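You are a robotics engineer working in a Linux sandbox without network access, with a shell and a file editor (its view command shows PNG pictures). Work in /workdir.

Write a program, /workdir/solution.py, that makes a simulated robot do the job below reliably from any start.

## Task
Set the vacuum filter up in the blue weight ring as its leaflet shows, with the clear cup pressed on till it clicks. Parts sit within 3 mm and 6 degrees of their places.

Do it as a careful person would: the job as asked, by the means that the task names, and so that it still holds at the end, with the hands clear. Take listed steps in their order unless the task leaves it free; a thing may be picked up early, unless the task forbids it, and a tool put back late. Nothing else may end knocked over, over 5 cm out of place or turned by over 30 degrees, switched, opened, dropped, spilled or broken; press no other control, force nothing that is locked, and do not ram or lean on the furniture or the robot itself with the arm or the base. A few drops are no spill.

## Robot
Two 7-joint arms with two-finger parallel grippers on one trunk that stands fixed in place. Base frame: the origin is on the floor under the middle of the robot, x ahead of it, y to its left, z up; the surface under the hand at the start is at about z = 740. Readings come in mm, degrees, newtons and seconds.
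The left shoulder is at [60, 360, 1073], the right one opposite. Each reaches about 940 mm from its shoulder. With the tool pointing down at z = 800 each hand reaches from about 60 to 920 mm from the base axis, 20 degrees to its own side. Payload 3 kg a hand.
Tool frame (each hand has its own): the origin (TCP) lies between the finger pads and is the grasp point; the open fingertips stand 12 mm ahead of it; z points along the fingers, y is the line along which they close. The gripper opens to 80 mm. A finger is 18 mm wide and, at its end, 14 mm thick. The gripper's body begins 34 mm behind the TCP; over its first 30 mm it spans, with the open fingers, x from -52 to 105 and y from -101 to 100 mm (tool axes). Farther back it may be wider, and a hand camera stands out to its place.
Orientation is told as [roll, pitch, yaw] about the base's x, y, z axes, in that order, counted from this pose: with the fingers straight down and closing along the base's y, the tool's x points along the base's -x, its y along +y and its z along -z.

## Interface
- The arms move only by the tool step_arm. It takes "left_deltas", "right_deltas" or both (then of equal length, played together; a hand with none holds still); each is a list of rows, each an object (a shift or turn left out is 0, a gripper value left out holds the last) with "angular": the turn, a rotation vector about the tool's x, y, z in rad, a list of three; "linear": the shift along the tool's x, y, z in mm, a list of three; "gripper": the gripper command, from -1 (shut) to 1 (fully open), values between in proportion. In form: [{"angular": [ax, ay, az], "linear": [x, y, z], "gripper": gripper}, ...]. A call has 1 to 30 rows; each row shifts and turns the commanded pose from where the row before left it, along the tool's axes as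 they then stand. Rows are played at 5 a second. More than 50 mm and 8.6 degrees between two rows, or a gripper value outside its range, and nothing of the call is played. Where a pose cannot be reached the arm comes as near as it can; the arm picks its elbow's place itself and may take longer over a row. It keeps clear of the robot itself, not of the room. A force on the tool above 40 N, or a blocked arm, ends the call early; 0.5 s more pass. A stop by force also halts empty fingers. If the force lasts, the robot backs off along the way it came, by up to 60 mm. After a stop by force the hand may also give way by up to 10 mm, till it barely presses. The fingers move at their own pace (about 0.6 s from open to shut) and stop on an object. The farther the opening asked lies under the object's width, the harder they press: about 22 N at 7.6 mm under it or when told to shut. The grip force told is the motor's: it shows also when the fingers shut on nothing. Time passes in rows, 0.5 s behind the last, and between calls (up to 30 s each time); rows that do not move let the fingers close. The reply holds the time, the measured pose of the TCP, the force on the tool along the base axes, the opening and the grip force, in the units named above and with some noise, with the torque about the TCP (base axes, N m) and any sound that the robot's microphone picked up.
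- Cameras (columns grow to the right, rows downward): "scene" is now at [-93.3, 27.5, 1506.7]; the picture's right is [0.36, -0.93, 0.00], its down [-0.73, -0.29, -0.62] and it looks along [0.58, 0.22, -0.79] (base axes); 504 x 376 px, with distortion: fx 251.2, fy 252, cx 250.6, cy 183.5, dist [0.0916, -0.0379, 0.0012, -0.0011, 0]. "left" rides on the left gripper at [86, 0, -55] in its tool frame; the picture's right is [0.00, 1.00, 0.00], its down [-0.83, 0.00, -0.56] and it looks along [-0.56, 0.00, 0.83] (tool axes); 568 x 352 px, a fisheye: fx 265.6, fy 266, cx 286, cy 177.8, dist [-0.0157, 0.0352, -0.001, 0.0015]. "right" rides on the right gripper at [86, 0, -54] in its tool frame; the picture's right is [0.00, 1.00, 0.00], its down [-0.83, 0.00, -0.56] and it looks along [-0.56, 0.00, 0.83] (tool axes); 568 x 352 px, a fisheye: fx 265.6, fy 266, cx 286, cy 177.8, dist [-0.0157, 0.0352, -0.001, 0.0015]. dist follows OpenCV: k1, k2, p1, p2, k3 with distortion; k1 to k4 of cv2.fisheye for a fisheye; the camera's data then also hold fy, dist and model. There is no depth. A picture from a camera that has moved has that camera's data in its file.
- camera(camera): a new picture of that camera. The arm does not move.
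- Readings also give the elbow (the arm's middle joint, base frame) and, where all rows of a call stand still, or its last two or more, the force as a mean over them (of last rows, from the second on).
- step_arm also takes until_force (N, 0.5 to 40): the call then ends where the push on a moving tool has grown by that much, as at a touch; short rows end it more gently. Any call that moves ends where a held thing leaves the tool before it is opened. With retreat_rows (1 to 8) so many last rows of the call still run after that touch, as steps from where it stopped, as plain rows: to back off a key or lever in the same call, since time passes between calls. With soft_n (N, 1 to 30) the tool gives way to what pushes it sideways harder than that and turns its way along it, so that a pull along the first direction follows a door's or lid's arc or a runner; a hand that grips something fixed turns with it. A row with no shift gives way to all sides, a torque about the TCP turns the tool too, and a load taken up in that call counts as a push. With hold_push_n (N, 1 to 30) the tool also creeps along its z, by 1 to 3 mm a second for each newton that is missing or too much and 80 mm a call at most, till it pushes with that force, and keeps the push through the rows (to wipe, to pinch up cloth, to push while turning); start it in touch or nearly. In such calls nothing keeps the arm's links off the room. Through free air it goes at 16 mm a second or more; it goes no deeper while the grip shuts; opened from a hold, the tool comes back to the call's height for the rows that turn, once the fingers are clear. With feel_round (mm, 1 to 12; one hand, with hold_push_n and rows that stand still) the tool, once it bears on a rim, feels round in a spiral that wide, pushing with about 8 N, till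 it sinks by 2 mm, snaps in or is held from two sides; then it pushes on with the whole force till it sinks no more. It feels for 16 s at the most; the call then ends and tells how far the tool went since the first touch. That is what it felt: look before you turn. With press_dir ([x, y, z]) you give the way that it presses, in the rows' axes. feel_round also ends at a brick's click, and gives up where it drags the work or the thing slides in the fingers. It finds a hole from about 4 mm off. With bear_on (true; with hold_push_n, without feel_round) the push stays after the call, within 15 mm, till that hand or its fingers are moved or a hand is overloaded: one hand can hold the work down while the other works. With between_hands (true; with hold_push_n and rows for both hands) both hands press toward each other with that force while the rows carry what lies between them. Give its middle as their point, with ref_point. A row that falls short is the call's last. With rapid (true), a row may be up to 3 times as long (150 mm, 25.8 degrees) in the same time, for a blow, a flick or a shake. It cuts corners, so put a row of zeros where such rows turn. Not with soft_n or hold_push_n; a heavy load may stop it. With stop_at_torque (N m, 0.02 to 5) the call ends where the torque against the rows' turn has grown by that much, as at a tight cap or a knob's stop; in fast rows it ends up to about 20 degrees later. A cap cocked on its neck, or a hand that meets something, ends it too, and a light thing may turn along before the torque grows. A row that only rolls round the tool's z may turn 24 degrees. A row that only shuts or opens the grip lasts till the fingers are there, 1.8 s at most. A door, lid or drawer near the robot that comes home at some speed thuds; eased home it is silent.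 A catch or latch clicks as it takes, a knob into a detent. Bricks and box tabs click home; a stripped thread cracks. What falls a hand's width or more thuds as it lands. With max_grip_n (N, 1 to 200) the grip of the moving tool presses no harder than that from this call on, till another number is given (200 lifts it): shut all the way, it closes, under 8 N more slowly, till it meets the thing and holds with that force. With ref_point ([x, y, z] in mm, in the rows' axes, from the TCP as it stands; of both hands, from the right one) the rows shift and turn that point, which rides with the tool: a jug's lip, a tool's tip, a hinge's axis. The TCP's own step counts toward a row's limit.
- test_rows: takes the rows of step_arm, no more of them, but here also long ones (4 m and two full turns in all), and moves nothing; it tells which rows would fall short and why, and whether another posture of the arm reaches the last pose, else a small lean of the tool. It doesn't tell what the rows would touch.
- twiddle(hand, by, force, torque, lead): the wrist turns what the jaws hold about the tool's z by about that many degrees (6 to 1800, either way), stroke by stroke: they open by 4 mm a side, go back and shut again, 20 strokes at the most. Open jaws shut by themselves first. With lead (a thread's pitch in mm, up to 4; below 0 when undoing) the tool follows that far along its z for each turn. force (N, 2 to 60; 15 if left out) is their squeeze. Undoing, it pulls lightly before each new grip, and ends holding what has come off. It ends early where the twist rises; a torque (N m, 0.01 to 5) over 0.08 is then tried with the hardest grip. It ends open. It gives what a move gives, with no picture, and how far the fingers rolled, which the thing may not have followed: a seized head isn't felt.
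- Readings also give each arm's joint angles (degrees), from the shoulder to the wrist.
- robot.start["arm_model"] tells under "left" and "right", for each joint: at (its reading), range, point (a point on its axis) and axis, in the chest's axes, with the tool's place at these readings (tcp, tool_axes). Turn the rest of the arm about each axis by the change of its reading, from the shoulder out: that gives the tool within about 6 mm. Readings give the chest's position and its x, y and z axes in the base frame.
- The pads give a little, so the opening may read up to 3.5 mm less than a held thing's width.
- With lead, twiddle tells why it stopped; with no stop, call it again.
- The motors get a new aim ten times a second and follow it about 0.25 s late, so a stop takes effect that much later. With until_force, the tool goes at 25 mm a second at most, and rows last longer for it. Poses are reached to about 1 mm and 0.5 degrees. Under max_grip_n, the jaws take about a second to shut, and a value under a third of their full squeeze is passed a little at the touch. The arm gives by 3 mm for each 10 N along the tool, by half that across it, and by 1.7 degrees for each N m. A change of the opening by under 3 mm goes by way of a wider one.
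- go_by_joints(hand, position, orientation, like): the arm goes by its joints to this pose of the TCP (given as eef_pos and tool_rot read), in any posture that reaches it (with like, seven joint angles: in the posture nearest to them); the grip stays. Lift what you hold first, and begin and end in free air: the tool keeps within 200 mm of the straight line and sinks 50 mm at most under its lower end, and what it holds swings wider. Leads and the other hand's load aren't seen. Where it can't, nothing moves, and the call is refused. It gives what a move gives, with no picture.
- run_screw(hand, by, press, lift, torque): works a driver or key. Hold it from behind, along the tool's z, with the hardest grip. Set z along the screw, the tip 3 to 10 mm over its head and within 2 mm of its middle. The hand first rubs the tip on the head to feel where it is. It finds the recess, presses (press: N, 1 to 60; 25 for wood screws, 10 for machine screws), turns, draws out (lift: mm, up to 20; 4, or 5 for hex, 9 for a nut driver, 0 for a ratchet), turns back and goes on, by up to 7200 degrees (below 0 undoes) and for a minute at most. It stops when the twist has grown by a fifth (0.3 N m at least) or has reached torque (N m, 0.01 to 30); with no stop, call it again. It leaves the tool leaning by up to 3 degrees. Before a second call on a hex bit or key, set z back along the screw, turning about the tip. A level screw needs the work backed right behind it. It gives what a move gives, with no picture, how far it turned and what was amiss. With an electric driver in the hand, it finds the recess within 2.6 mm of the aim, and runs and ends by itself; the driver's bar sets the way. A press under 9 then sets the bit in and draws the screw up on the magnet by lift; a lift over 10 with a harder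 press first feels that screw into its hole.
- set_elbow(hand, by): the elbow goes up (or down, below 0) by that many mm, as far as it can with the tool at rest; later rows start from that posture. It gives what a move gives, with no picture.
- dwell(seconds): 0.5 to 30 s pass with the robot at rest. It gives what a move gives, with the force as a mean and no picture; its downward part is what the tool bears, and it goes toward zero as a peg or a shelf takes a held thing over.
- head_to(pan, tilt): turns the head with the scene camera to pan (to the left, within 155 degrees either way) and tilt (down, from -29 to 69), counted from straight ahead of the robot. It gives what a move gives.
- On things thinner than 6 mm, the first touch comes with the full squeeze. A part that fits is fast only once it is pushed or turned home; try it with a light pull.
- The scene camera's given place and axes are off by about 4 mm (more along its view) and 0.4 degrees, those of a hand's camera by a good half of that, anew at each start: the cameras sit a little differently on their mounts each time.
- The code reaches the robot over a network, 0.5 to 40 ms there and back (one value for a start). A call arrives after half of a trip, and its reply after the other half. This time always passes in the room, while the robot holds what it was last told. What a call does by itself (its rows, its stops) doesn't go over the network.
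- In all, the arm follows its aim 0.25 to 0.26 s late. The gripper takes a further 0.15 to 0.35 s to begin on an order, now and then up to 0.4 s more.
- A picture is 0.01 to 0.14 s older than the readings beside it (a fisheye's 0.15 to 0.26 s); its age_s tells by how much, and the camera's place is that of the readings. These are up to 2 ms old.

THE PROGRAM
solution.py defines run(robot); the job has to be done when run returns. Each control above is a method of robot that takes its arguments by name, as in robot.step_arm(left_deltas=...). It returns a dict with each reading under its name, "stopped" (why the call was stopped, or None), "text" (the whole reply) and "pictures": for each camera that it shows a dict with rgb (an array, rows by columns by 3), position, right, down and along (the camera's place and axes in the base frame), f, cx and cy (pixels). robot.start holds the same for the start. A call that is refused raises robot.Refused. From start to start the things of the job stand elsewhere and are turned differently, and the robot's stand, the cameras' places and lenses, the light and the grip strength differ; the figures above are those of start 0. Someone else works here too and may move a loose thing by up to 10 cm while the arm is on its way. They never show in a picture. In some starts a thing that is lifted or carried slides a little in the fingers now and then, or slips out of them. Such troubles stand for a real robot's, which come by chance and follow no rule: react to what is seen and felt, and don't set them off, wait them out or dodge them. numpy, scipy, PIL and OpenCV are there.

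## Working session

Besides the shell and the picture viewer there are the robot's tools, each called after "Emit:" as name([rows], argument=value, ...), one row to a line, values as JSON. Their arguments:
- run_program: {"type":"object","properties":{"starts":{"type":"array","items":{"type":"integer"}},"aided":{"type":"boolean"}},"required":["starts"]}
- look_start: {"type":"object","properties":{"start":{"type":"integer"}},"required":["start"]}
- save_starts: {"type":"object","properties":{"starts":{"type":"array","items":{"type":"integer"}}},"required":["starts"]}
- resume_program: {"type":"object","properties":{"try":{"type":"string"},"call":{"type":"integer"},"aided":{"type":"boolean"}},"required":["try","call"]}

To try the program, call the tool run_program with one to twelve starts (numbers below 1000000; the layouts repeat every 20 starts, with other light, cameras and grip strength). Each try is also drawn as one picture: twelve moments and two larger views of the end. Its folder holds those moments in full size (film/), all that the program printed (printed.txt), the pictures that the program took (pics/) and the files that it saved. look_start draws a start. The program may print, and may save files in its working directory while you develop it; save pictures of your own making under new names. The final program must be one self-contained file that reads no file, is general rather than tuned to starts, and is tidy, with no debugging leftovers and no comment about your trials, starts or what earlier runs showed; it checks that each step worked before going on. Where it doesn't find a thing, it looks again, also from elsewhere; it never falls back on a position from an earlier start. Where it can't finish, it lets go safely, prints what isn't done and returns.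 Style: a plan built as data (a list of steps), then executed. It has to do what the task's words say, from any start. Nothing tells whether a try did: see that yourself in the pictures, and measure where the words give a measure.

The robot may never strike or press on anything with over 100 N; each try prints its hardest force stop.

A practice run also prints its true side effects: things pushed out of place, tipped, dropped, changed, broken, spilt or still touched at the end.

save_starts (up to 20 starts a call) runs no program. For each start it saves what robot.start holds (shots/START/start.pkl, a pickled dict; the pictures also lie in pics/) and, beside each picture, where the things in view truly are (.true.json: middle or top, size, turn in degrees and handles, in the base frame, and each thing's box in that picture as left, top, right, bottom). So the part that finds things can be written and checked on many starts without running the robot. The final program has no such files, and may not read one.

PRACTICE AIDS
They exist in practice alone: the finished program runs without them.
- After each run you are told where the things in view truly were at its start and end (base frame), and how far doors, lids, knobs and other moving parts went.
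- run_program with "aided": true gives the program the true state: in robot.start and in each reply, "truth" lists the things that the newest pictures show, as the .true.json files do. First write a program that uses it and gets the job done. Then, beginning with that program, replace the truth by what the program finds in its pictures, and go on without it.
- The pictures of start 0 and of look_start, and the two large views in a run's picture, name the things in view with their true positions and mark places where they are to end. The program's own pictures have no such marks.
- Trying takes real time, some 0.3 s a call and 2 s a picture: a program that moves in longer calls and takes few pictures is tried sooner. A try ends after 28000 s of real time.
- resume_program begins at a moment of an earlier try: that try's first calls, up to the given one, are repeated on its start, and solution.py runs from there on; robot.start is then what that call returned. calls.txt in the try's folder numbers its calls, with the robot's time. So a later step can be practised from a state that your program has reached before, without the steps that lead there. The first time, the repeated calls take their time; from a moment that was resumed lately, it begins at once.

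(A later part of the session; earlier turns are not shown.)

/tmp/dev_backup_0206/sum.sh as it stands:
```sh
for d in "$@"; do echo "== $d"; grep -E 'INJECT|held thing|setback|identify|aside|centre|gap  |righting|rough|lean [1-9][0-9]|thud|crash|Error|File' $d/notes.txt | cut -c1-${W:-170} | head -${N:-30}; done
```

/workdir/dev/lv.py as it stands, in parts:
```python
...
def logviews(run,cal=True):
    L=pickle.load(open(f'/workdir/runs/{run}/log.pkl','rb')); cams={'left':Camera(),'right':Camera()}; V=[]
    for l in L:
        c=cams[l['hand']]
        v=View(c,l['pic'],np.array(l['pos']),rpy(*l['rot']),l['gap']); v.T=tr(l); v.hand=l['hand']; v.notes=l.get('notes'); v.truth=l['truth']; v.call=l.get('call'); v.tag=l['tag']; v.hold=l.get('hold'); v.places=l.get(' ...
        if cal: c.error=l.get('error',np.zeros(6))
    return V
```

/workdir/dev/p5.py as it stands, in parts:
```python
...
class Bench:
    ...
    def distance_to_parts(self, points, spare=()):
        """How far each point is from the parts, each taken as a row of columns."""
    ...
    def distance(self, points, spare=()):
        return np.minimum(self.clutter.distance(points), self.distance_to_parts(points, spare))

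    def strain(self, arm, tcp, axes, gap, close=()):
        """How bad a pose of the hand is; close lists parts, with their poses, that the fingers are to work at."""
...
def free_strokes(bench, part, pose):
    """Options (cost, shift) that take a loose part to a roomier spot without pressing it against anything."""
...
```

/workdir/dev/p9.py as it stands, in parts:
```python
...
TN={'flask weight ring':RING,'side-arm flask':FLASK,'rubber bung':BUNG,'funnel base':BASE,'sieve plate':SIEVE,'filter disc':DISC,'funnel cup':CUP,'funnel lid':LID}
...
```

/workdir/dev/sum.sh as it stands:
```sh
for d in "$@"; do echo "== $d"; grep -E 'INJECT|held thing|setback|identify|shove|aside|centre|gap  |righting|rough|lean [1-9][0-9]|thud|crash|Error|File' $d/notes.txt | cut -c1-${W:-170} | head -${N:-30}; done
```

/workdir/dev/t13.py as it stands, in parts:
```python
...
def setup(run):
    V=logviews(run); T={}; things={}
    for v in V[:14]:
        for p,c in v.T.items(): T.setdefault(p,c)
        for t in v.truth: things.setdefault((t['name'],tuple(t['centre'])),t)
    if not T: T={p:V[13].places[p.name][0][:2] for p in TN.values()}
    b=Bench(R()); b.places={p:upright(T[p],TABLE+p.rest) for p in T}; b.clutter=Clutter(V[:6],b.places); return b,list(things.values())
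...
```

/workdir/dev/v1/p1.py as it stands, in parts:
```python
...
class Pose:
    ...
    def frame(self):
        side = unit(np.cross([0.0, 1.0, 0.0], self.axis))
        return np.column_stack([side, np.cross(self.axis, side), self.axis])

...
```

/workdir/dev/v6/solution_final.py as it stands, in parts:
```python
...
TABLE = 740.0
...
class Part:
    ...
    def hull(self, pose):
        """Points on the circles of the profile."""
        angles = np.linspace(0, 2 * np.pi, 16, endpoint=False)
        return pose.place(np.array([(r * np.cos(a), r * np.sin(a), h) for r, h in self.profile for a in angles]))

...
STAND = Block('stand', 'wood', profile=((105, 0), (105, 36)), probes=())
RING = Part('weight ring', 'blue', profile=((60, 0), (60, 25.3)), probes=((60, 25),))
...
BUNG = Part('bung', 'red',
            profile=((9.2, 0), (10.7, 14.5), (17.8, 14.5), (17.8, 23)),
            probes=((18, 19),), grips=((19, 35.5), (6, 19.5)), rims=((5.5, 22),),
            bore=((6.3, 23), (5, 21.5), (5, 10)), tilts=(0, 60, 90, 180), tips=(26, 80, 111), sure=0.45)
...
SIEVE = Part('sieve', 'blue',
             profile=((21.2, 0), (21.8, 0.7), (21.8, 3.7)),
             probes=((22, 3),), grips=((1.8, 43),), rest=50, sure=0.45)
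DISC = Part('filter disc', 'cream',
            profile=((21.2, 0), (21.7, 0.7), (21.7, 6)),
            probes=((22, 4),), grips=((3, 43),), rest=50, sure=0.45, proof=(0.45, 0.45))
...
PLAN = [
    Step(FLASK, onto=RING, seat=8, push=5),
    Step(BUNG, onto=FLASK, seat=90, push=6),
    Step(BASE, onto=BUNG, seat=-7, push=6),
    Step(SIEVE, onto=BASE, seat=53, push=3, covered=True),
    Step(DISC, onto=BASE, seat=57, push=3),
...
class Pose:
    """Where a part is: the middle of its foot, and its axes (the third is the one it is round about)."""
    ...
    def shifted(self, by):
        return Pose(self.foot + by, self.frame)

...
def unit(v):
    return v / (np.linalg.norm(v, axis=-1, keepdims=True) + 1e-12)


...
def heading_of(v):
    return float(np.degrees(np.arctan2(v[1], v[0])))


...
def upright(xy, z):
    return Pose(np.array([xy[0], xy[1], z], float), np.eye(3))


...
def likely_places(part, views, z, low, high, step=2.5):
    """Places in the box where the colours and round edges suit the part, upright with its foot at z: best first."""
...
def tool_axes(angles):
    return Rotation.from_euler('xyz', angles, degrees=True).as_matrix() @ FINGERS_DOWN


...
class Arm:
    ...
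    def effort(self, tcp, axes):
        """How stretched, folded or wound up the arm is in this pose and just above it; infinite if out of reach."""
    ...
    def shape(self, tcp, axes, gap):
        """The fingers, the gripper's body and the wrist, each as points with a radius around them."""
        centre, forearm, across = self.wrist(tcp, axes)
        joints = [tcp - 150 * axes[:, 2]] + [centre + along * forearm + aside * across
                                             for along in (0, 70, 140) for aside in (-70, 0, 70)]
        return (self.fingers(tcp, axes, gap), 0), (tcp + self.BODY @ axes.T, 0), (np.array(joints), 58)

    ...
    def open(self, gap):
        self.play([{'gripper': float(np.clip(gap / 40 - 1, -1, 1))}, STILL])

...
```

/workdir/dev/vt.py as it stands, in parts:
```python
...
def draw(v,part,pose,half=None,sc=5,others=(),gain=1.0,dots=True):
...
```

Emit:
run_program(starts=[153,154,156,157,158,159], aided=true)

```text
start 153: the program ran to its end; ended at 382 s after 248 calls; force stops 0; side effects: none; picture: runs/047_start153/film.png
truly, at the start (base frame, mm): flask weight ring middle [455.0, -70.0, 753.0], turned 12.0 degrees; side-arm flask middle [632.0, 77.0, 792.0], turned 152.0 degrees; rubber bung middle [445.0, 158.0, 751.0], turned 124.0 degrees; funnel base middle [530.0, -224.0, 776.0], turned -68.0 degrees; sieve plate middle [458.0, -253.0, 792.0], turned -68.0 degrees; filter disc middle [388.0, -281.0, 793.0], turned -68.0 degrees; funnel lid middle [612.0, -89.0, 753.0], turned -106.0 degrees; funnel cup middle [658.0, -188.0, 774.0], turned -53.0 degrees; shipping label middle [565.0, -500.0, 815.0], turned -90.0 degrees; tails jar middle [470.0, -375.0, 761.0], turned -90.0 degrees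; label feeder middle [591.0, -500.0, 777.0], turned -90.0 degrees; main jar middle [440.0, -455.0, 761.0], turned -90.0 degrees; slotted rotor middle [624.0, 230.0, 782.0], turned -90.0 degrees; pump vane middle [572.0, 230.0, 771.0], turned -90.0 degrees; funnel stand middle [458.0, -253.0, 765.0], turned -68.0 degrees; pump vane middle [525.0, 230.0, 771.0], turned -90.0 degrees
truly, at the end (base frame, mm): flask weight ring middle [455.0, -70.0, 753.0], turned 12.0 degrees; side-arm flask middle [453.0, -68.0, 800.0], turned 141.0 degrees; rubber bung middle [440.0, -148.0, 754.0], turned 67.0 degrees; funnel base middle [530.0, -224.0, 776.0], turned -68.0 degrees; sieve plate middle [458.0, -253.0, 792.0], turned -68.0 degrees; filter disc middle [388.0, -281.0, 793.0], turned -68.0 degrees; funnel lid middle [612.0, -89.0, 753.0], turned -106.0 degrees; funnel cup middle [658.0, -188.0, 774.0], turned -53.0 degrees; shipping label middle [565.0, -500.0, 815.0], turned -90.0 degrees; heads jar middle [440.0, -535.0, 761.0], turned -90.0 degrees; main jar middle [440.0, -455.0, 761.0], turned -90.0 degrees; cold pack middle [355.0, -490.0, 751.0], turned -90.0 degrees; inlet strainer middle [380.0, 440.0, 752.0], turned -90.0 degrees; brass thumb nut middle [445.0, 465.0, 748.0], turned -90.0 degrees; stator cover middle [420.0, 580.0, 750.0], turned -90.0 degrees; brass thumb nut middle [445.0, 405.0, 748.0], turned -90.0 degrees
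truly, parts that move: brown carton left bottom flap turns from 90 (shut) to 0 (open) degrees: 0 at the start, 0 to 0 on the way, 0 at the end
Setback: laid by the harness
Setback: no hand gets at the bung
Setback: no hand gets at the bung
Setback: no hand gets at the bung
Setback: no hand gets at the bung
Not in place: bung, funnel base, sieve, filter disc, cup, lid

start 154: the program ran to its end; ended at 1728 s after 1109 calls; force stops 0; side effects: none; picture: runs/047_start154/film.png
truly, at the start (base frame, mm): flask weight ring middle [401.0, -110.0, 753.0], turned -115.0 degrees; side-arm flask middle [469.0, 47.0, 792.0], turned 129.0 degrees; rubber bung middle [571.0, -142.0, 751.0], turned -53.0 degrees; funnel base middle [473.0, -267.0, 776.0], turned -81.0 degrees; sieve plate middle [396.0, -278.0, 792.0], turned -81.0 degrees; filter disc middle [322.0, -289.0, 793.0], turned -81.0 degrees; funnel lid middle [648.0, 132.0, 753.0], turned 49.0 degrees; funnel cup middle [329.0, 52.0, 774.0], turned -17.0 degrees; shipping label middle [515.0, -500.0, 815.0], turned -90.0 degrees; tails jar middle [420.0, -375.0, 761.0], turned -90.0 degrees; label feeder middle [541.0, -500.0, 777.0], turned -90.0 degrees; main jar middle [390.0, -455.0, 761.0], turned -90.0 degrees; funnel stand middle [396.0, -278.0, 765.0], turned -81.0 degrees; heads jar middle [390.0, -535.0, 761.0], turned -90.0 degrees; cold pack middle [305.0, -490.0, 751.0], turned -90.0 degrees; vacuum filter leaflet middle [720.0, -159.0, 873.0], turned -91.0 degrees
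truly, at the end (base frame, mm): flask weight ring middle [401.0, -109.0, 753.0], turned -115.0 degrees; side-arm flask middle [401.0, -107.0, 800.0], turned 119.0 degrees; rubber bung middle [402.0, -110.0, 849.0], turned -143.0 degrees; funnel base middle [401.0, -109.0, 861.0], turned -71.0 degrees; sieve plate middle [455.0, -111.0, 768.0], turned -141.0 degrees; filter disc middle [322.0, -289.0, 793.0], turned -81.0 degrees; funnel lid middle [648.0, 132.0, 753.0], turned 49.0 degrees; funnel cup middle [329.0, 52.0, 774.0], turned -17.0 degrees; shipping label middle [515.0, -500.0, 815.0], turned -90.0 degrees; heads jar middle [390.0, -535.0, 761.0], turned -90.0 degrees; main jar middle [390.0, -455.0, 761.0], turned -90.0 degrees; brass thumb nut middle [395.0, 465.0, 748.0], turned -90.0 degrees; inlet strainer middle [330.0, 440.0, 752.0], turned -90.0 degrees; cold pack middle [305.0, -490.0, 751.0], turned -90.0 degrees; brass thumb nut middle [395.0, 405.0, 748.0], turned -90.0 degrees; stator cover middle [370.0, 580.0, 750.0], turned -90.0 degrees
truly, parts that move: brown carton left wall turns from 90 (shut) to 0 (open) degrees: 2 at the start, 2 to 2 on the way, 2 at the end; brown carton left bottom flap turns from 90 (shut) to 0 (open) degrees: 0 at the start, 0 to 0 on the way, 0 at the end
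Setback: the bung is no longer where it was
Setback: the left hand has lost what it held
Setback: laid by the harness
Setback: the sieve is no longer where it was
Setback: the sieve is not to be found
Setback: the sieve is not to be found
Setback: the sieve is not to be found
Setback: the sieve is not to be found
Not in place: sieve, filter disc, cup, lid

start 156: the program ran to its end; ended at 1125 s after 749 calls; force stops 0; side effects: none; picture: runs/047_start156/film.png
truly, at the start (base frame, mm): flask weight ring middle [490.0, -22.0, 753.0], turned 172.0 degrees; side-arm flask middle [542.0, 134.0, 792.0], turned 24.0 degrees; rubber bung middle [429.0, 179.0, 751.0], turned 55.0 degrees; funnel base middle [447.0, -208.0, 776.0], turned -84.0 degrees; sieve plate middle [370.0, -217.0, 792.0], turned -84.0 degrees; filter disc middle [295.0, -225.0, 793.0], turned -84.0 degrees; funnel lid middle [374.0, 98.0, 753.0], turned -149.0 degrees; funnel cup middle [312.0, -58.0, 774.0], turned -150.0 degrees; slotted rotor middle [574.0, 280.0, 782.0], turned -90.0 degrees; pump vane middle [522.0, 280.0, 771.0], turned -90.0 degrees; vacuum filter leaflet middle [725.0, 22.0, 873.0], turned -87.0 degrees; pump vane middle [475.0, 280.0, 771.0], turned -90.0 degrees; rotor stand middle [500.0, 280.0, 753.0], turned -90.0 degrees; rotary vane stage leaflet middle [779.0, 470.0, 873.0], turned -90.0 degrees; exhaust poppet middle [426.0, 280.0, 757.0], turned -90.0 degrees; tails jar middle [420.0, -325.0, 761.0], turned -90.0 degrees
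truly, at the end (base frame, mm): flask weight ring middle [490.0, -22.0, 753.0], turned 172.0 degrees; side-arm flask middle [492.0, -22.0, 800.0], turned 14.0 degrees; rubber bung middle [490.0, -22.0, 849.0], turned 77.0 degrees; funnel base middle [491.0, -22.0, 861.0], turned -73.0 degrees; filter disc middle [492.0, -22.0, 891.0], turned -150.0 degrees; funnel lid middle [490.0, -22.0, 956.0], turned -148.0 degrees; funnel cup middle [491.0, -22.0, 916.0], turned -150.0 degrees; shipping label middle [515.0, -450.0, 815.0], turned -90.0 degrees; heads jar middle [390.0, -485.0, 761.0], turned -90.0 degrees; inlet strainer middle [330.0, 490.0, 752.0], turned -90.0 degrees; brass thumb nut middle [395.0, 515.0, 748.0], turned -90.0 degrees; main jar middle [390.0, -405.0, 761.0], turned -90.0 degrees; brass thumb nut middle [395.0, 455.0, 748.0], turned -90.0 degrees; exhaust cap middle [330.0, 410.0, 755.0], turned -90.0 degrees; cold pack middle [305.0, -440.0, 751.0], turned -90.0 degrees; pump block middle [490.0, 470.0, 775.0], turned -90.0 degrees
truly, parts that move: brown carton left wall turns from 90 (shut) to 0 (open) degrees: 2 at the start, 2 to 2 on the way, 2 at the end; brown carton left bottom flap turns from 90 (shut) to 0 (open) degrees: 0 at the start, 0 to 0 on the way, 0 at the end
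Setback: laid by the harness
Setback: laid by the harness
Setback: the filter disc is not to be found
Setback: the cup is no longer where it was
The vacuum filter is set up.

start 157: the program ran to its end; ended at 1262 s after 828 calls; force stops 0; side effects: none; picture: runs/047_start157/film.png
truly, at the start (base frame, mm): flask weight ring middle [433.0, 89.0, 753.0], turned -173.0 degrees; side-arm flask middle [579.0, 52.0, 792.0], turned -61.0 degrees; rubber bung middle [600.0, 172.0, 751.0], turned 132.0 degrees; funnel base middle [527.0, -232.0, 776.0], turned -111.0 degrees; sieve plate middle [454.0, -204.0, 792.0], turned -111.0 degrees; filter disc middle [384.0, -177.0, 793.0], turned -111.0 degrees; funnel lid middle [307.0, 30.0, 753.0], turned 175.0 degrees; funnel cup middle [369.0, -56.0, 774.0], turned -104.0 degrees; pump vane middle [475.0, 280.0, 771.0], turned -90.0 degrees; pump vane middle [522.0, 280.0, 771.0], turned -90.0 degrees; exhaust poppet middle [426.0, 280.0, 757.0], turned -90.0 degrees; slotted rotor middle [574.0, 280.0, 782.0], turned -90.0 degrees; rotor stand middle [500.0, 280.0, 753.0], turned -90.0 degrees; drive coupling middle [395.0, 390.0, 750.0], turned -90.0 degrees; funnel stand middle [454.0, -204.0, 765.0], turned -111.0 degrees; exhaust cap middle [330.0, 410.0, 755.0], turned -90.0 degrees
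truly, at the end (base frame, mm): flask weight ring middle [433.0, 89.0, 753.0], turned -173.0 degrees; side-arm flask middle [435.0, 90.0, 800.0], turned 40.0 degrees; rubber bung middle [433.0, 88.0, 849.0], turned 56.0 degrees; funnel base middle [433.0, 88.0, 861.0], turned -94.0 degrees; filter disc middle [434.0, 88.0, 891.0], turned -176.0 degrees; funnel lid middle [433.0, 88.0, 956.0], turned 174.0 degrees; funnel cup middle [433.0, 88.0, 916.0], turned -94.0 degrees; shipping label middle [515.0, -450.0, 815.0], turned -90.0 degrees; heads jar middle [390.0, -485.0, 761.0], turned -90.0 degrees; brass thumb nut middle [395.0, 515.0, 748.0], turned -90.0 degrees; inlet strainer middle [330.0, 490.0, 752.0], turned -90.0 degrees; main jar middle [390.0, -405.0, 761.0], turned -90.0 degrees; brass thumb nut middle [395.0, 455.0, 748.0], turned -90.0 degrees; exhaust cap middle [330.0, 410.0, 755.0], turned -90.0 degrees; cold pack middle [305.0, -440.0, 751.0], turned -90.0 degrees; pump block middle [490.0, 470.0, 775.0], turned -90.0 degrees
truly, parts that move: brown carton left wall turns from 90 (shut) to 0 (open) degrees: 2 at the start, 2 to 2 on the way, 2 at the end; brown carton left bottom flap turns from 90 (shut) to 0 (open) degrees: 0 at the start, 0 to 0 on the way, 0 at the end
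Setback: laid by the harness
Setback: laid by the harness
Setback: laid by the harness
Setback: laid by the harness
Setback: the right hand has lost what it held
The vacuum filter is set up.

start 158: the program ran to its end; ended at 627 s after 429 calls; force stops 0; side effects: none; picture: runs/047_start158/film.png
truly, at the start (base frame, mm): flask weight ring middle [699.0, 90.0, 753.0], turned -107.0 degrees; side-arm flask middle [702.0, 303.0, 792.0], turned 68.0 degrees; rubber bung middle [535.0, 183.0, 751.0], turned 102.0 degrees; funnel base middle [656.0, -53.0, 776.0], turned -86.0 degrees; sieve plate middle [578.0, -58.0, 792.0], turned -86.0 degrees; filter disc middle [503.0, -63.0, 793.0], turned -86.0 degrees; funnel lid middle [470.0, 316.0, 753.0], turned -3.0 degrees; funnel cup middle [509.0, 41.0, 774.0], turned 149.0 degrees; shipping label middle [665.0, -300.0, 815.0], turned -90.0 degrees; tails jar middle [570.0, -175.0, 761.0], turned -90.0 degrees; funnel stand middle [578.0, -58.0, 765.0], turned -86.0 degrees; label feeder middle [691.0, -300.0, 777.0], turned -90.0 degrees; main jar middle [540.0, -255.0, 761.0], turned -90.0 degrees; exhaust poppet middle [576.0, 430.0, 757.0], turned -90.0 degrees; pump vane middle [625.0, 430.0, 771.0], turned -90.0 degrees; heads jar middle [540.0, -335.0, 761.0], turned -90.0 degrees
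truly, at the end (base frame, mm): flask weight ring middle [699.0, 90.0, 753.0], turned -107.0 degrees; side-arm flask middle [700.0, 91.0, 800.0], turned 58.0 degrees; rubber bung middle [699.0, 89.0, 849.0], turned 117.0 degrees; funnel base middle [699.0, 89.0, 861.0], turned -76.0 degrees; sieve plate middle [649.0, 23.0, 742.0], turned -134.0 degrees; filter disc middle [503.0, -63.0, 793.0], turned -86.0 degrees; funnel lid middle [470.0, 316.0, 753.0], turned -3.0 degrees; funnel cup middle [509.0, 41.0, 774.0], turned 149.0 degrees; exhaust cap middle [480.0, 560.0, 755.0], turned -90.0 degrees; brown carton left bottom flap middle [478.0, -495.0, 748.0], turned to 0.0 degrees (shut 90.0, open 0.0); brown carton front bottom flap middle [474.0, -525.0, 742.0], turned to 0.0 degrees (shut 90.0, open 0.0); inlet strainer middle [480.0, 640.0, 752.0], turned -90.0 degrees; drive coupling middle [545.0, 540.0, 750.0], turned -90.0 degrees; brown carton left wall middle [565.0, -495.0, 748.0], turned to 2.0 degrees (shut 90.0, open 0.0); exhaust poppet middle [576.0, 430.0, 757.0], turned -90.0 degrees; brown carton back bottom flap middle [474.0, -675.0, 751.0], turned to 0.0 degrees (shut 90.0, open 0.0)
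truly, parts that move: brown carton left bottom flap turns from 90 (shut) to 0 (open) degrees: 0 at the start, 0 to 0 on the way, 0 at the end; brown carton front bottom flap turns from 90 (shut) to 0 (open) degrees: 0 at the start, 0 to 0 on the way, 0 at the end; brown carton left wall turns from 90 (shut) to 0 (open) degrees: 2 at the start, 2 to 2 on the way, 2 at the end; brown carton back bottom flap turns from 90 (shut) to 0 (open) degrees: 0 at the start, 0 to 0 on the way, 0 at the end
Setback: the flask is no longer where it was
Setback: laid by the harness
Setback: laid by the harness
Setback: no hand gets at the sieve
Setback: no hand gets at the sieve
Setback: no hand gets at the sieve
Setback: no hand gets at the sieve
Not in place: sieve, filter disc, cup, lid

start 159: the program ran to its end; ended at 1404 s after 907 calls; force stops 0; side effects: none; picture: runs/047_start159/film.png
truly, at the start (base frame, mm): flask weight ring middle [442.0, 99.0, 753.0], turned 92.0 degrees; side-arm flask middle [538.0, 269.0, 792.0], turned 102.0 degrees; rubber bung middle [382.0, 234.0, 751.0], turned -15.0 degrees; funnel base middle [550.0, -135.0, 776.0], turned -108.0 degrees; sieve plate middle [475.0, -111.0, 792.0], turned -108.0 degrees; filter disc middle [404.0, -88.0, 793.0], turned -108.0 degrees; funnel lid middle [301.0, 177.0, 753.0], turned 56.0 degrees; funnel cup middle [578.0, 137.0, 774.0], turned 137.0 degrees; pump vane middle [522.0, 380.0, 771.0], turned -90.0 degrees; pump vane middle [475.0, 380.0, 771.0], turned -90.0 degrees; slotted rotor middle [574.0, 380.0, 782.0], turned -90.0 degrees; funnel stand middle [475.0, -111.0, 765.0], turned -108.0 degrees; rotor stand middle [500.0, 380.0, 753.0], turned -90.0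 degrees; exhaust poppet middle [426.0, 380.0, 757.0], turned -90.0 degrees; drive coupling middle [395.0, 490.0, 750.0], turned -90.0 degrees; tails jar middle [420.0, -225.0, 761.0], turned -90.0 degrees
truly, at the end (base frame, mm): flask weight ring middle [442.0, 99.0, 753.0], turned 92.0 degrees; side-arm flask middle [442.0, 103.0, 800.0], turned 92.0 degrees; rubber bung middle [442.0, 99.0, 849.0], turned -4.0 degrees; funnel base middle [442.0, 100.0, 861.0], turned -98.0 degrees; filter disc middle [442.0, 99.0, 891.0], turned -57.0 degrees; funnel lid middle [443.0, 100.0, 956.0], turned 76.0 degrees; funnel cup middle [442.0, 100.0, 916.0], turned 77.0 degrees; exhaust cap middle [330.0, 510.0, 755.0], turned -90.0 degrees; drive coupling middle [395.0, 490.0, 750.0], turned -90.0 degrees; brass thumb nut middle [395.0, 555.0, 748.0], turned -90.0 degrees; shipping label middle [515.0, -350.0, 815.0], turned -90.0 degrees; brown carton left wall middle [415.0, -545.0, 748.0], turned to 2.0 degrees (shut 90.0, open 0.0); brown carton left bottom flap middle [328.0, -545.0, 748.0], turned to 0.0 degrees (shut 90.0, open 0.0); heads jar middle [390.0, -385.0, 761.0], turned -90.0 degrees; inlet strainer middle [330.0, 590.0, 752.0], turned -90.0 degrees; exhaust poppet middle [426.0, 380.0, 757.0], turned -90.0 degrees
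truly, parts that move: brown carton left wall turns from 90 (shut) to 0 (open) degrees: 2 at the start, 2 to 2 on the way, 2 at the end; brown carton left bottom flap turns from 90 (shut) to 0 (open) degrees: 0 at the start, 0 to 0 on the way, 0 at the end; brown carton front bottom flap turns from 90 (shut) to 0 (open) degrees: 0 at the start, 0 to 0 on the way, 0 at the end; brown carton left top flap turns from 90 (shut) to 0 (open) degrees: 0 at the start, 0 to 0 on the way, 0 at the end; brown carton front top flap turns from 90 (shut) to 0 (open) degrees: 0 at the start, 0 to 0 on the way, 0 at the end
Setback: laid by the harness
Setback: laid by the harness
Setback: the filter disc is not to be found
Setback: the filter disc is no longer where it was
Setback: the lid is no longer where it was
The vacuum filter is set up.
```

```bash
cd /workdir; N=26 W=175 sh dev/sum.sh runs/047_start15[3489]; ls -la runs/047_*/log.pkl
```

```text
== runs/047_start153
  92 v17  grasp    bung        direct_holds left cost 7.5 [ -0.  10. -80.] lean 10 35.5
   INJECT lay bung [ 434.8 -135.6  789.9] r 69
 115 v19  setback              laid by the harness
 160 v27  identify bung        sup 0.88/290 foot [ 434.5 -137.   748.2] tilt 60.0 err [ 0.3  0.6 -0.1] ttilt 58 at [ 431.9 -146.5] share 0.74
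 164 v27  shove    bung        cost 92 left [ 381.9 -124.1  755.7] [  0. -20.  60.] [ 34.6 -20.   -0. ]
 173 v27  shove    bung        went [ 18.3 -10.1  -0.3] [0.2, 0.4, -0.2]
 206 v33  identify bung        sup 0.90/294 foot [ 439.4 -137.8  748.2] tilt 60.0 err [ 0.3  0.3 -0.1] ttilt 58 at [ 440.9 -148.9] share 0.99
 206 v33  setback              no hand gets at the bung
 219 v35  setback              no hand gets at the bung
 232 v37  setback              no hand gets at the bung
 245 v39  setback              no hand gets at the bung
== runs/047_start154
 102 v18  setback              the bung is no longer where it was
 144 v26  identify bung        sup 0.80/330 foot [593.7 -81.3 748.2] tilt 60.0 err [ 0.1  0.4 -0.1] ttilt 58 at [590.  -95.5] share 0.99
 148 v26  grasp    bung        rough_holds left cost 92.3 [  0. -20.  15.] lean 50 35.1
 166 v28  aside    bung        [494.1  56.2 756.7] tilt 50 [  0.   0. -40.] 68.69953054302621
 198 v34  identify bung        sup 0.89/306 foot [499.9  68.6 748.2] tilt 60.0 err [-0.1 -0.4 -0.1] ttilt 58 at [488.4  68.8] share 0.99
 199 v34  grasp    bung        direct_holds left cost 8.2 [   0.   20. -180.] lean 40 35.5
   [call 217 t 316] [] stopped in row 6 (left hand): the held thing left the tool; the comman [479.7, 69.2, 895.1] [379.4, -502.1, 1080.0]
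 217 v36  setback              the left hand has lost what it held
 256 v44  identify bung        sup 0.96/254 foot [563.9  76.5 763. ] tilt 180.0 err [-0.1 -0.5  0.5] ttilt 180 at [560.2  76.6] share 0.99
 257 v44  grasp    bung        righting_holds left cost 106.1 [  0. -30.  20.] lean 150 19.5
 274 v46  aside    bung        [504.4  52.5 771.4] tilt 110 [  0.  40. -40.] 103.72505776180527
 305 v52  identify bung        sup 0.92/310 foot [514.7  45.  748.2] tilt 60.0 err [-0.1  0.2 -0.1] ttilt 58 at [505.4  54.6] share 0.99
 309 v52  grasp    bung        direct_holds right cost 6.4 [  0.  40. 141.] lean 20 35.5
   INJECT lay sieve [ 455.2 -110.7  839.1] r 55
 407 v62  setback              laid by the harness
 455 v70  identify sieve       sup 0.90/274 foot [ 321.3 -288.6  792. ] tilt 2.5 err [-133.7 -177.5   25.8] ttilt 0 at [ 323.3 -289.7] share 0.00
 508 v82  identify sieve       sup 0.26/343 foot [209.4 114.9 762.1] tilt 73.9 err [-243.9  225.4   -5.4] ttilt 0 at [220. 100.] share 0.19
 520 v85  identify sieve       sup 0.27/281 foot [210.5 289.8 740. ] tilt 0.0 err [-244.5  400.8  -26.1] ttilt 0 at [220.  292.5] share 0.33
 532 v88  identify sieve       sup 0.23/304 foot [185.4 167.4 740. ] tilt 0.0 err [-269.6  278.4  -26.1] ttilt 0 at [202.5 142.5] share 0.46
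 542 v91  identify sieve       sup 0.79/267 foot [243.  313.6 757.9] tilt 52.0 err [-213.5  424.5   -9. ] ttilt 0 at [217.5 330. ] share 0.84
 546 v91  grasp    sieve       righting_holds left cost 75.5 [ 0. 33.  1.] lean 85 43
 552 v92  setback              the sieve is no longer where it was
 598 v100 identify sieve       sup 0.62/237 foot [224.1 461.5 761.7] tilt 83.3 err [-229.1  572.6   -6.1] ttilt 0 at [219.  488.5] share 0.00
 615 v103 identify sieve       sup 0.51/282 foot [333.1 439.3 751.4] tilt 33.9 err [-120.8  550.3  -15.1] ttilt 0 at [336.5 436. ] share 0.51
 662 v112 identify sieve       sup 0.75/179 foot [ 321.6 -289.2  790. ] tilt 0.0 err [-133.4 -178.2   23.9] ttilt 0 at [ 322.5 -290. ] share 0.00
 681 v115 identify sieve       sup 0.50/319 foot [645.5 137.8 753.4] tilt 20.3 err [190.3 249.4 -12.8] ttilt 0 at [657.5 132.5] share 0.00
== runs/047_start158
  64 v14  setback              the flask is no longer where it was
 103 v22  identify flask       sup 0.59/938 foot [627.5 335.4 740. ] tilt 0.0 err [ 0.4 -0.3  0.1] ttilt 0 at [626.3 334.9] share 0.86
   INJECT lay bung [698.7 166.  810.4] r 76
 162 v28  setback              laid by the harness
 201 v36  identify bung        sup 0.97/252 foot [704.  215.9 763. ] tilt 180.0 err [-0.  -0.1  0.5] ttilt 180 at [704.2 216. ] share 0.99
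 202 v36  grasp    bung        righting_holds left cost 105.9 [ -0. -30. -40.] lean 150 19.5
 217 v38  aside    bung        [553.3 208.8 767.1] tilt 100 [  0.  50. 100.] 106.33515125770255
 250 v44  identify bung        sup 0.83/314 foot [553.9 217.  748.2] tilt 60.0 err [ 0.2  0.1 -0.1] ttilt 58 at [555.6 204.4] share 0.98
 251 v44  grasp    bung        direct_holds left cost 6.3 [  0.  30. -83.] lean 30 35.5
   INJECT lay sieve [651.6  28.1 840. ] r 78
 346 v54  setback              laid by the harness
 388 v62  identify sieve       sup 0.95/223 foot [648.5  23.2 741.3] tilt 5.8 err [-0.4  0.4  1.1] ttilt 0 at [648.4  22.9] share 0.66
 388 v62  setback              no hand gets at the sieve
 400 v64  setback              no hand gets at the sieve
 413 v66  setback              no hand gets at the sieve
 426 v68  setback              no hand gets at the sieve
== runs/047_start159
  93 v17  grasp    bung        direct_holds left cost 5.6 [ -0.  10. -50.] lean 10 35.5
   INJECT lay funnel base [453.2 169.  769.5] r 72
 159 v23  setback              laid by the harness
 203 v31  identify funnel base sup 0.73/630 foot [453.4 169.4 740.2] tilt 0.1 err [-0.7  0.4  0. ] ttilt 0 at [453.5 170. ] share 0.22
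 204 v31  grasp    funnel base direct_holds right cost 13.9 [  0.  20. 120.] lean 20 58.5
   INJECT lay filter disc [486.6 133.  841. ] r 55
 294 v41  setback              laid by the harness
 339 v49  identify filter disc sup 0.49/311 foot [303.4 172.9 750.9] tilt 20.6 err [-182.2   38.9  -15.3] ttilt 0 at [303.2 177.8] share 0.00
 398 v61  identify filter disc sup 0.26/364 foot [229.5 -63.2 764.1] tilt 101.6 err [-253.6 -195.8   -5.5] ttilt 0 at [207.5 -65. ] share 0.00
 410 v64  identify filter disc sup 0.36/298 foot [397.7 -89.8 777.3] tilt 24.7 err [ -87.9 -224.    11. ] ttilt 0 at [400. -75.] share 0.19
 429 v67  identify filter disc sup 0.89/320 foot [485.9 132.6 765.9] tilt 0.1 err [-0.1 -0.4 -0.1] ttilt 0 at [495. 115.] share 0.48
 430 v67  aside    cup         to make room 3.501152673009623
 452 v69  aside    cup         [307.3  14.  791.8] tilt 0 [  0.   0. -80.] 9.948667350769863
 490 v75  identify filter disc sup 0.71/140 foot [302.5 170.8 743.4] tilt 14.6 err [-183.7   38.6  -22.7] ttilt 0 at [303.4 177.6] share 0.00
 502 v78  identify filter disc sup 0.34/318 foot [400.2 -91.1 778.7] tilt 21.2 err [ -86.4 -225.    12.5] ttilt 0 at [403.4 -67.4] share 0.28
 546 v87  identify filter disc sup 0.69/344 foot [304.6  15.3 749.3] tilt 11.8 err [-181.  -118.1  -16.8] ttilt 0 at [310.   17.5] share 0.00
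 563 v90  identify filter disc sup 0.20/313 foot [404.5 553.8 740. ] tilt 0.0 err [-81.5 420.8 -26. ] ttilt 0 at [385.  522.5] share 0.01
 576 v93  identify filter disc sup 0.44/391 foot [410.3 450.7 802.3] tilt 50.3 err [-75.7 315.4  35.2] ttilt 0 at [385. 460.] share 0.05
 593 v96  identify filter disc sup 0.23/282 foot [201.4 176.5 740. ] tilt 0.0 err [-284.6   43.5  -26. ] ttilt 0 at [205. 170.] share 0.00
 593 v96  setback              the filter disc is not to be found
 637 v104 identify filter disc sup 0.91/207 foot [485.8 132.8 766.1] tilt 0.4 err [-0.2 -0.2  0.1] ttilt 0 at [480.9 140.1] share 0.40
 666 v110 identify cup         sup 0.79/971 foot [306.7  13.8 740. ] tilt 0.0 err [-0.3 -0.2  0.2] ttilt 0 at [308.9  12.9] share 0.84
 670 v110 grasp    filter disc righting_holds left cost 27.9 [  -0.  -40. -140.] lean 40 43
 681 v112 setback              the filter disc is no longer where it was
 730 v120 identify filter disc sup 0.53/273 foot [296.3 175.1 751.4] tilt 23.9 err [-190.8   41.7  -14.8] ttilt 0 at [303.3 177.8] share 0.00
 751 v123 identify filter disc sup 0.92/323 foot [485.8 132.7 766.2] tilt 0.1 err [-0.2 -0.4  0.2] ttilt 0 at [495.8 130.3] share 0.42
-rw-r--r-- 1 agent agent  24124874 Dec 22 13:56 runs/047_start153/log.pkl
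-rw-r--r-- 1 agent agent 120609247 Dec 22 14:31 runs/047_start154/log.pkl
-rw-r--r-- 1 agent agent  70566256 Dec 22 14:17 runs/047_start156/log.pkl
-rw-r--r-- 1 agent agent  75993358 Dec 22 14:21 runs/047_start157/log.pkl
-rw-r--r-- 1 agent agent  41628335 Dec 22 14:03 runs/047_start158/log.pkl
-rw-r--r-- 1 agent agent  88059644 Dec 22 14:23 runs/047_start159/log.pkl
```

```bash
cd /workdir; N=26 W=175 sh dev/sum.sh runs/047_start15[67]; grep -E 'look +sieve' runs/047_start154/notes.txt;  grep -E 'look +(filter|lid)' runs/047_start159/notes.txt
```

```text
== runs/047_start156
   INJECT lay bung [552.6   6.6 809.9] r 69
 121 v19  setback              laid by the harness
 162 v27  identify bung        sup 0.94/236 foot [604.7  29.9 763. ] tilt 180.0 err [-0.3 -0.1  0.5] ttilt 180 at [602.5  28.1] share 0.99
 166 v27  grasp    bung        righting_holds left cost 123.2 [ -0. -20. -10.] lean 160 19.5
 181 v29  aside    bung        [444.7 157.7 776. ] tilt 110 [   0.   50. -140.] 143.07310631404306
 213 v35  identify bung        sup 0.84/315 foot [431.  152.2 748.2] tilt 60.0 err [ 0.3 -0.4 -0.1] ttilt 59 at [443.8 161.1] share 0.98
 217 v35  grasp    bung        direct_holds right cost 19.7 [ 0.  0. 33.] lean 60 35.5
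   INJECT lay filter disc [500.  -96.  838.3] r 75
 355 v49  setback              laid by the harness
 380 v54  identify funnel base sup 0.63/659 foot [487.4 -26.2 830.7] tilt 4.1 err [-1.2 -1.6 -0.5] ttilt 0 at [490.4 -22.8] share 0.28
 393 v57  identify sieve       sup 0.85/313 foot [489.6 -21.5 887.4] tilt 7.7 err [-0.3  0.3  3.2] ttilt 0 at [487.4 -26.2] share 0.99
 422 v63  identify filter disc sup 0.82/206 foot [ 498.3 -104.4  743.2] tilt 7.3 err [-1.5 -0.1  3.2] ttilt 0 at [ 500.  -105.3] share 0.39
 436 v66  identify filter disc sup 0.36/170 foot [ 287.4 -232.5  770.3] tilt 26.5 err [-212.  -129.6   29.9] ttilt 0 at [ 300.  -210.3] share 0.38
 485 v78  identify filter disc sup 0.46/289 foot [375.   94.3 750.2] tilt 14.8 err [-124.9  197.5   10.1] ttilt 0 at [382.5  95. ] share 0.00
 501 v81  identify filter disc sup 0.14/315 foot [ 249.8 -105.3  740. ] tilt 0.0 err [-250.2   -1.3    0. ] ttilt 0 at [222.5 -82.5] share 0.00
 513 v84  identify filter disc sup 0.32/203 foot [ 372.4 -223.4  773.3] tilt 34.1 err [-126.3 -120.5   32.8] ttilt 0 at [ 372.5 -205. ] share 0.26
 513 v84  setback              the filter disc is not to be found
 558 v92  identify filter disc sup 0.92/222 foot [ 499.2 -103.6  741.6] tilt 7.2 err [-0.8  0.8  1.5] ttilt 0 at [ 500.  -102.8] share 0.26
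 559 v92  centre   sieve       [-0.6  1.1 -1.4] 0.007532133737528997
 574 v92  centre   sieve       [-0.6  1.1 -1.4] 0.03588758461056551
 596 v94  grasp    filter disc direct_holds right cost 57.3 [ -0. -20.  99.] lean 20 43
 641 v100 setback              the cup is no longer where it was
 683 v108 identify cup         sup 0.67/912 foot [389.   -1.2 740. ] tilt 0.0 err [-0.  -0.2  0.2] ttilt 0 at [389.9  -0.9] share 0.83
== runs/047_start157
   INJECT lay flask [505.5  91.3 770.3] r 72
  79 v15  setback              laid by the harness
 118 v23  identify flask       sup 0.48/1159 foot [563.3 143.9 774.4] tilt 101.0 err [ 1.   0.5 -1.5] ttilt 100 at [588.  132.3] share 0.80
 122 v23  grasp    flask       righting_holds right cost 29.8 [  0. -21. 160.] lean 80 65.5
 136 v25  aside    flask       [549.5 -30.8 767. ] tilt 30 [ -0.  50. 100.] 21.32555843125495
 168 v31  identify flask       sup 0.44/947 foot [551.4 -36.5 740. ] tilt 0.0 err [ 0.3 -0.9  0.1] ttilt 0 at [552.9 -37.1] share 0.92
   INJECT lay bung [469.8  49.1 808.3] r 55
 227 v37  setback              laid by the harness
 272 v45  identify bung        sup 0.75/294 foot [469.9  48.8 803.2] tilt 179.4 err [-0.  -0.2 14.7] ttilt 0 at [465.1  40.1] share 0.85
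 276 v45  grasp    bung        righting_holds right cost 97.2 [  1.  60. -36.] lean 120 35.5
 295 v47  aside    bung        [558.7 -61.5 762.9] tilt 90 [ -0. -30. -20.] 95.40762900232072
 327 v53  identify bung        sup 0.87/321 foot [586.7 -71.6 748.2] tilt 60.0 err [ 0.6 -0.6 -0.1] ttilt 58 at [574.4 -64.1] share 0.98
 328 v53  grasp    bung        direct_holds right cost 5.8 [  0.  40. 156.] lean 20 35.5
   INJECT lay sieve [445.7 163.2 812.5] r 75
 423 v63  setback              laid by the harness
 466 v71  identify sieve       sup 0.92/215 foot [444.8 170.1 740. ] tilt 0.0 err [-0.2  0.1 -0.1] ttilt 0 at [447.3 171.4] share 0.66
 470 v71  grasp    sieve       righting_holds left cost 86.5 [  0. -20. -80.] lean 20 43
   INJECT lay filter disc [362.   51.7 840.3] r 79
 537 v79  setback              laid by the harness
 579 v87  identify filter disc sup 0.93/255 foot [336.4  43.4 747.5] tilt 21.3 err [-0.7 -0.1  0.3] ttilt 21 at [337.8  45.6] share 0.32
 583 v87  aside    lid         to make room 11.701916152976272
 600 v89  aside    lid         [550.4 -73.5 769. ] tilt 0 [ -0. -30. -20.] 4.0869180764666675
 635 v95  identify filter disc sup 0.83/304 foot [347.6  49.2 742.4] tilt 6.6 err [-0.2 -0.6  2.4] ttilt 0 at [347.3  51.4] share 0.77
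 661 v101 identify lid         sup 0.99/492 foot [555.6 -73.2 740. ] tilt 0.0 err [-0.4 -0.2  0.6] ttilt 0 at [555.8 -73.3] share 1.00
 662 v101 grasp    filter disc direct_holds right cost 28.2 [ -0. -10.  59.] lean 10 43
   [call 753 t 1150] ['heard: thud'] None [381.2, 499.4, 1082.0] [554.5, -73.9, 998.8]
 388 v61  look     sieve       sup 0.98/144 foot [ 396.5 -278.   790. ] tilt 0.0 err [ 0.5 -0.  -0.2] ttilt 0
 391 v62  look     sieve       sup 0.97/146 foot [ 396.4 -278.1  790. ] tilt 0.0 err [ 0.4 -0.1 -0.2] ttilt 0
 552 v92  look     sieve       sup 0.10/128 foot [242.9 313.1 757.9] tilt 52.1 err [-213.5  424.1   -9. ] ttilt 0
 274 v40  look     filter disc sup 0.88/139 foot [403.9 -88.1 790. ] tilt 0.0 err [-0.1 -0.1 -0. ] ttilt 0
 278 v41  look     filter disc sup 0.91/143 foot [404.4 -88.6 790. ] tilt 0.0 err [ 0.4 -0.6 -0. ] ttilt 0
 677 v111 look     filter disc sup 0.68/145 foot [484.8 131.6 765.3] tilt 0.0 err [-1.2 -1.4 -0.7] ttilt 0
 681 v112 look     filter disc sup 0.39/122 foot [478.2 128.6 765.3] tilt 0.0 err [-7.8 -4.4 -0.7] ttilt 0
 760 v124 look     filter disc sup 0.98/88 foot [486.5 132.7 765.3] tilt 0.0 err [ 0.5 -0.3 -0.7] ttilt 0
 763 v125 look     filter disc sup 0.96/94 foot [486.6 133.1 765.3] tilt 0.0 err [ 0.6  0.1 -0.7] ttilt 0
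 830 v132 look     lid         sup 0.95/215 foot [300.6 177.3 740. ] tilt 0.0 err [-0.4  0.3  0.6] ttilt 0
 833 v133 look     lid         sup 0.04/204 foot [300.9 175.  740. ] tilt 0.0 err [-30.1 -76.    0.6] ttilt 0
 880 v142 look     lid         sup 0.94/212 foot [330.5 251.4 740. ] tilt 0.0 err [-0.5  0.4  0.6] ttilt 0
 883 v143 look     lid         sup 0.74/207 foot [330.  251.1 740. ] tilt 0.0 err [-1.   0.1  0.6] ttilt 0
```

```bash
cd /workdir/dev; cat > t27.py <<'E'
import sys
src=open('/workdir/dev/t17.py').read().split('rng=np.random')[0]; exec(src)
def scene(run,part,at=-1):
    V=logviews(run); b,things=setup(run); N={p.name:p for p in TN.values()}
    b.places={N[n]:Pose(*q) for n,q in V[at].places.items()}
    for step in PLAN:
        if step.part is part: break
        b.stack.append(step.part)
    return b,step,V
def whyshove(bench,part):
    pose=bench.places[part]; hull=part.hull(pose); res=[]
    print(part.name,pose.foot,pose.tilt,'ring',bench.places[RING].foot,'stand',bench.clutter.stand.foot,heading_of(bench.clutter.stand.frame[:,0]))
    S=free_strokes(bench,part,pose); print([(round(c),round(heading_of(s)),round(np.linalg.norm(s))) for c,s in S])
    middle, bottom, top = hull.mean(0), hull[:, 2].min(), hull[:, 2].max()
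    levels = [z for z in (bottom + 1.3, middle[2] - 3, middle[2] + 10) if bottom + 1 < z < top - 2]; print(levels)
    for (cost, shift), arm, quarter, pitch, level in product(S, bench.arms,range(0, 360, 90), range(-40, 41, 10), levels):
        way, axes = unit(shift), tool_axes([0, pitch, heading_of(shift) + quarter])
        tcp = middle - arm.FINGERTIP * axes[:, 2]
        tcp[2] += level - arm.fingers(tcp, axes, 0)[:, 2].min()
        fingers = arm.fingers(tcp, axes, 0)
        tcp -= (max(fingers[fingers[:, 2] < top + 10] @ way) - min(hull @ way) + 3) * way
        M=[]
        for along in np.linspace(0 * shift, shift, 4):
            sh=arm.shape(tcp+along,axes,0)
            M.append([bench.distance_to_parts(p,[part]).min()-r for p,r in sh]+[STAND.distance(bench.clutter.stand,p).min()-r for p,r in sh]+[p[:,2].min()-TABLE-r for p,r in sh][1:])
        M=np.min(M,0); e=arm.effort(tcp,axes)
        if e<np.inf: res.append((M.min(),arm.side,round(heading_of(shift)),round(np.linalg.norm(shift)),quarter,pitch,round(level,1),M.round(),sum(bench.strain(arm, tcp + along, axes, 0, [(part, pose.shifted(along))]) / 2 for along in np.linspace(0 * shift, shift, 4))+cost))
    for r in sorted(res,key=lambda r:-r[0])[:8]: print('  %.1f'%r[0],*r[1:])
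if __name__=='__main__':
    for run,part in (('047_start153',BUNG),('047_start158',SIEVE)):
        b,step,V=scene(run,part); whyshove(b,part)
E
python3 t27.py
```

```text
bung [ 439.37 -137.8   748.17] 59.99999999999999 ring [454.92 -69.54 740.  ] stand [ 458. -253.  740.] 21.870943165216595
[(79, 180, 40), (72, -165, 40), (66, -150, 40), (63, -135, 40), (68, -120, 40), (75, -105, 40), (80, -90, 40), (81, -75, 40), (80, -60, 40), (80, -45, 40), (78, -30, 40), (82, -15, 40)]
[np.float64(741.3000000000001), np.float64(751.6652521873516), np.float64(764.6652521873516)]
  5.0 left 180 40 90 30 764.7 [ 14.   5.  48.  25.   7.  75.  43. 111.] 97.13965100567552
  5.0 right 180 40 90 30 764.7 [ 14.   5.  48.  25.   7.  75.  43. 111.] 97.76524649096179
  4.8 left -45 40 90 -30 764.7 [  8.   5.  66.  29.   8.  75.  27. 111.] 97.16986331653456
  4.8 left -45 40 270 30 764.7 [  8.   5.  66.  29.  23.  75.  43. 111.] 96.52423618743515
  1.4 left -60 40 270 30 764.7 [  1.   5.  60.  34.  23.  75.  43. 111.] 109.3200629920637
  0.0 left -45 40 90 -20 764.7 [  6.   0.  54.  32.  14.  86.  44. 122.] inf
  0.0 right -45 40 90 -20 764.7 [  6.   0.  54.  32.  14.  86.  44. 122.] inf
  -0.6 left -165 40 90 30 764.7 [ 10.  -1.  46.  40.   7.  75.  43. 111.] inf
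sieve [648.57  23.39 740.  ] 0.00011459665254114654 ring [698.52  89.77 740.  ] stand [578. -58. 740.] 3.739503362931072
[(75, 135, 80), (79, 150, 40), (81, 150, 80), (72, 165, 40), (67, 180, 40), (75, -165, 40), (83, -150, 40), (83, -30, 80)]
[np.float64(741.3)]
  -1.0 left 135 80 270 -10 741.3 [ 13.  -1.  23.   2.   2.  68.  38. 104.] inf
  -1.0 right 135 80 270 -10 741.3 [ 13.  -1.  23.   2.   2.  68.  38. 104.] inf
  -1.0 left 150 40 270 -10 741.3 [ 14.  -1.  23.  11.   2.  68.  38. 104.] inf
  -1.0 right 150 40 270 -10 741.3 [ 14.  -1.  23.  11.   2.  68.  38. 104.] inf
  -4.2 left 150 80 270 -10 741.3 [ 14.  -4.  23.  11.   2.  68.  38. 104.] inf
  -4.2 right 150 80 270 -10 741.3 [ 14.  -4.  23.  11.   2.  68.  38. 104.] inf
  -4.2 left -30 80 90 -10 741.3 [ 14.  -4.  22.  10.   2.  68.  38. 104.] inf
  -4.2 right -30 80 90 -10 741.3 [ 14.  -4.  24.  10.   2.  68.  38. 104.] inf
```

```bash
cd /workdir/dev; cat > t28.py <<'E'
from t27 import *
for run,part,ix,true in (('047_start154',SIEVE,(65,66,67),(455,-111)),('047_start154',SIEVE,range(74,80),(455,-111)),('047_start159',DISC,(44,45,46),(486,133)),('047_start158',SIEVE,(57,58,59),(649,23)),('047_start157',SIEVE,(66,67,68),(445,170))):
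    b,step,V=scene(run,part,ix[0]); vs=[V[i] for i in ix]; ring=b.places[RING].foot[:2]; print(run,part.name,[v.tcp.round() for v in vs][:3],ring)
    for z in (TABLE,TABLE+RING.height,TABLE+50):
        print(' z',z,[(round(s,2),xy.round().tolist(),'r%d'%np.linalg.norm(xy-ring),'*'*int(np.linalg.norm(xy-true)<15)) for s,xy in likely_places(part,vs,z,ring-200,ring+200)[:5]])
    if run[-3:]=='154' and len(ix)==3: cv2.imwrite('/workdir/dev/a.png',np.hstack([draw(v,part,upright(true,765.3),half=60,dots=False) for v in vs])[...,::-1])
E
python3 t28.py
```

```text
bash:  3387 Killed                     python3 t28.py
```

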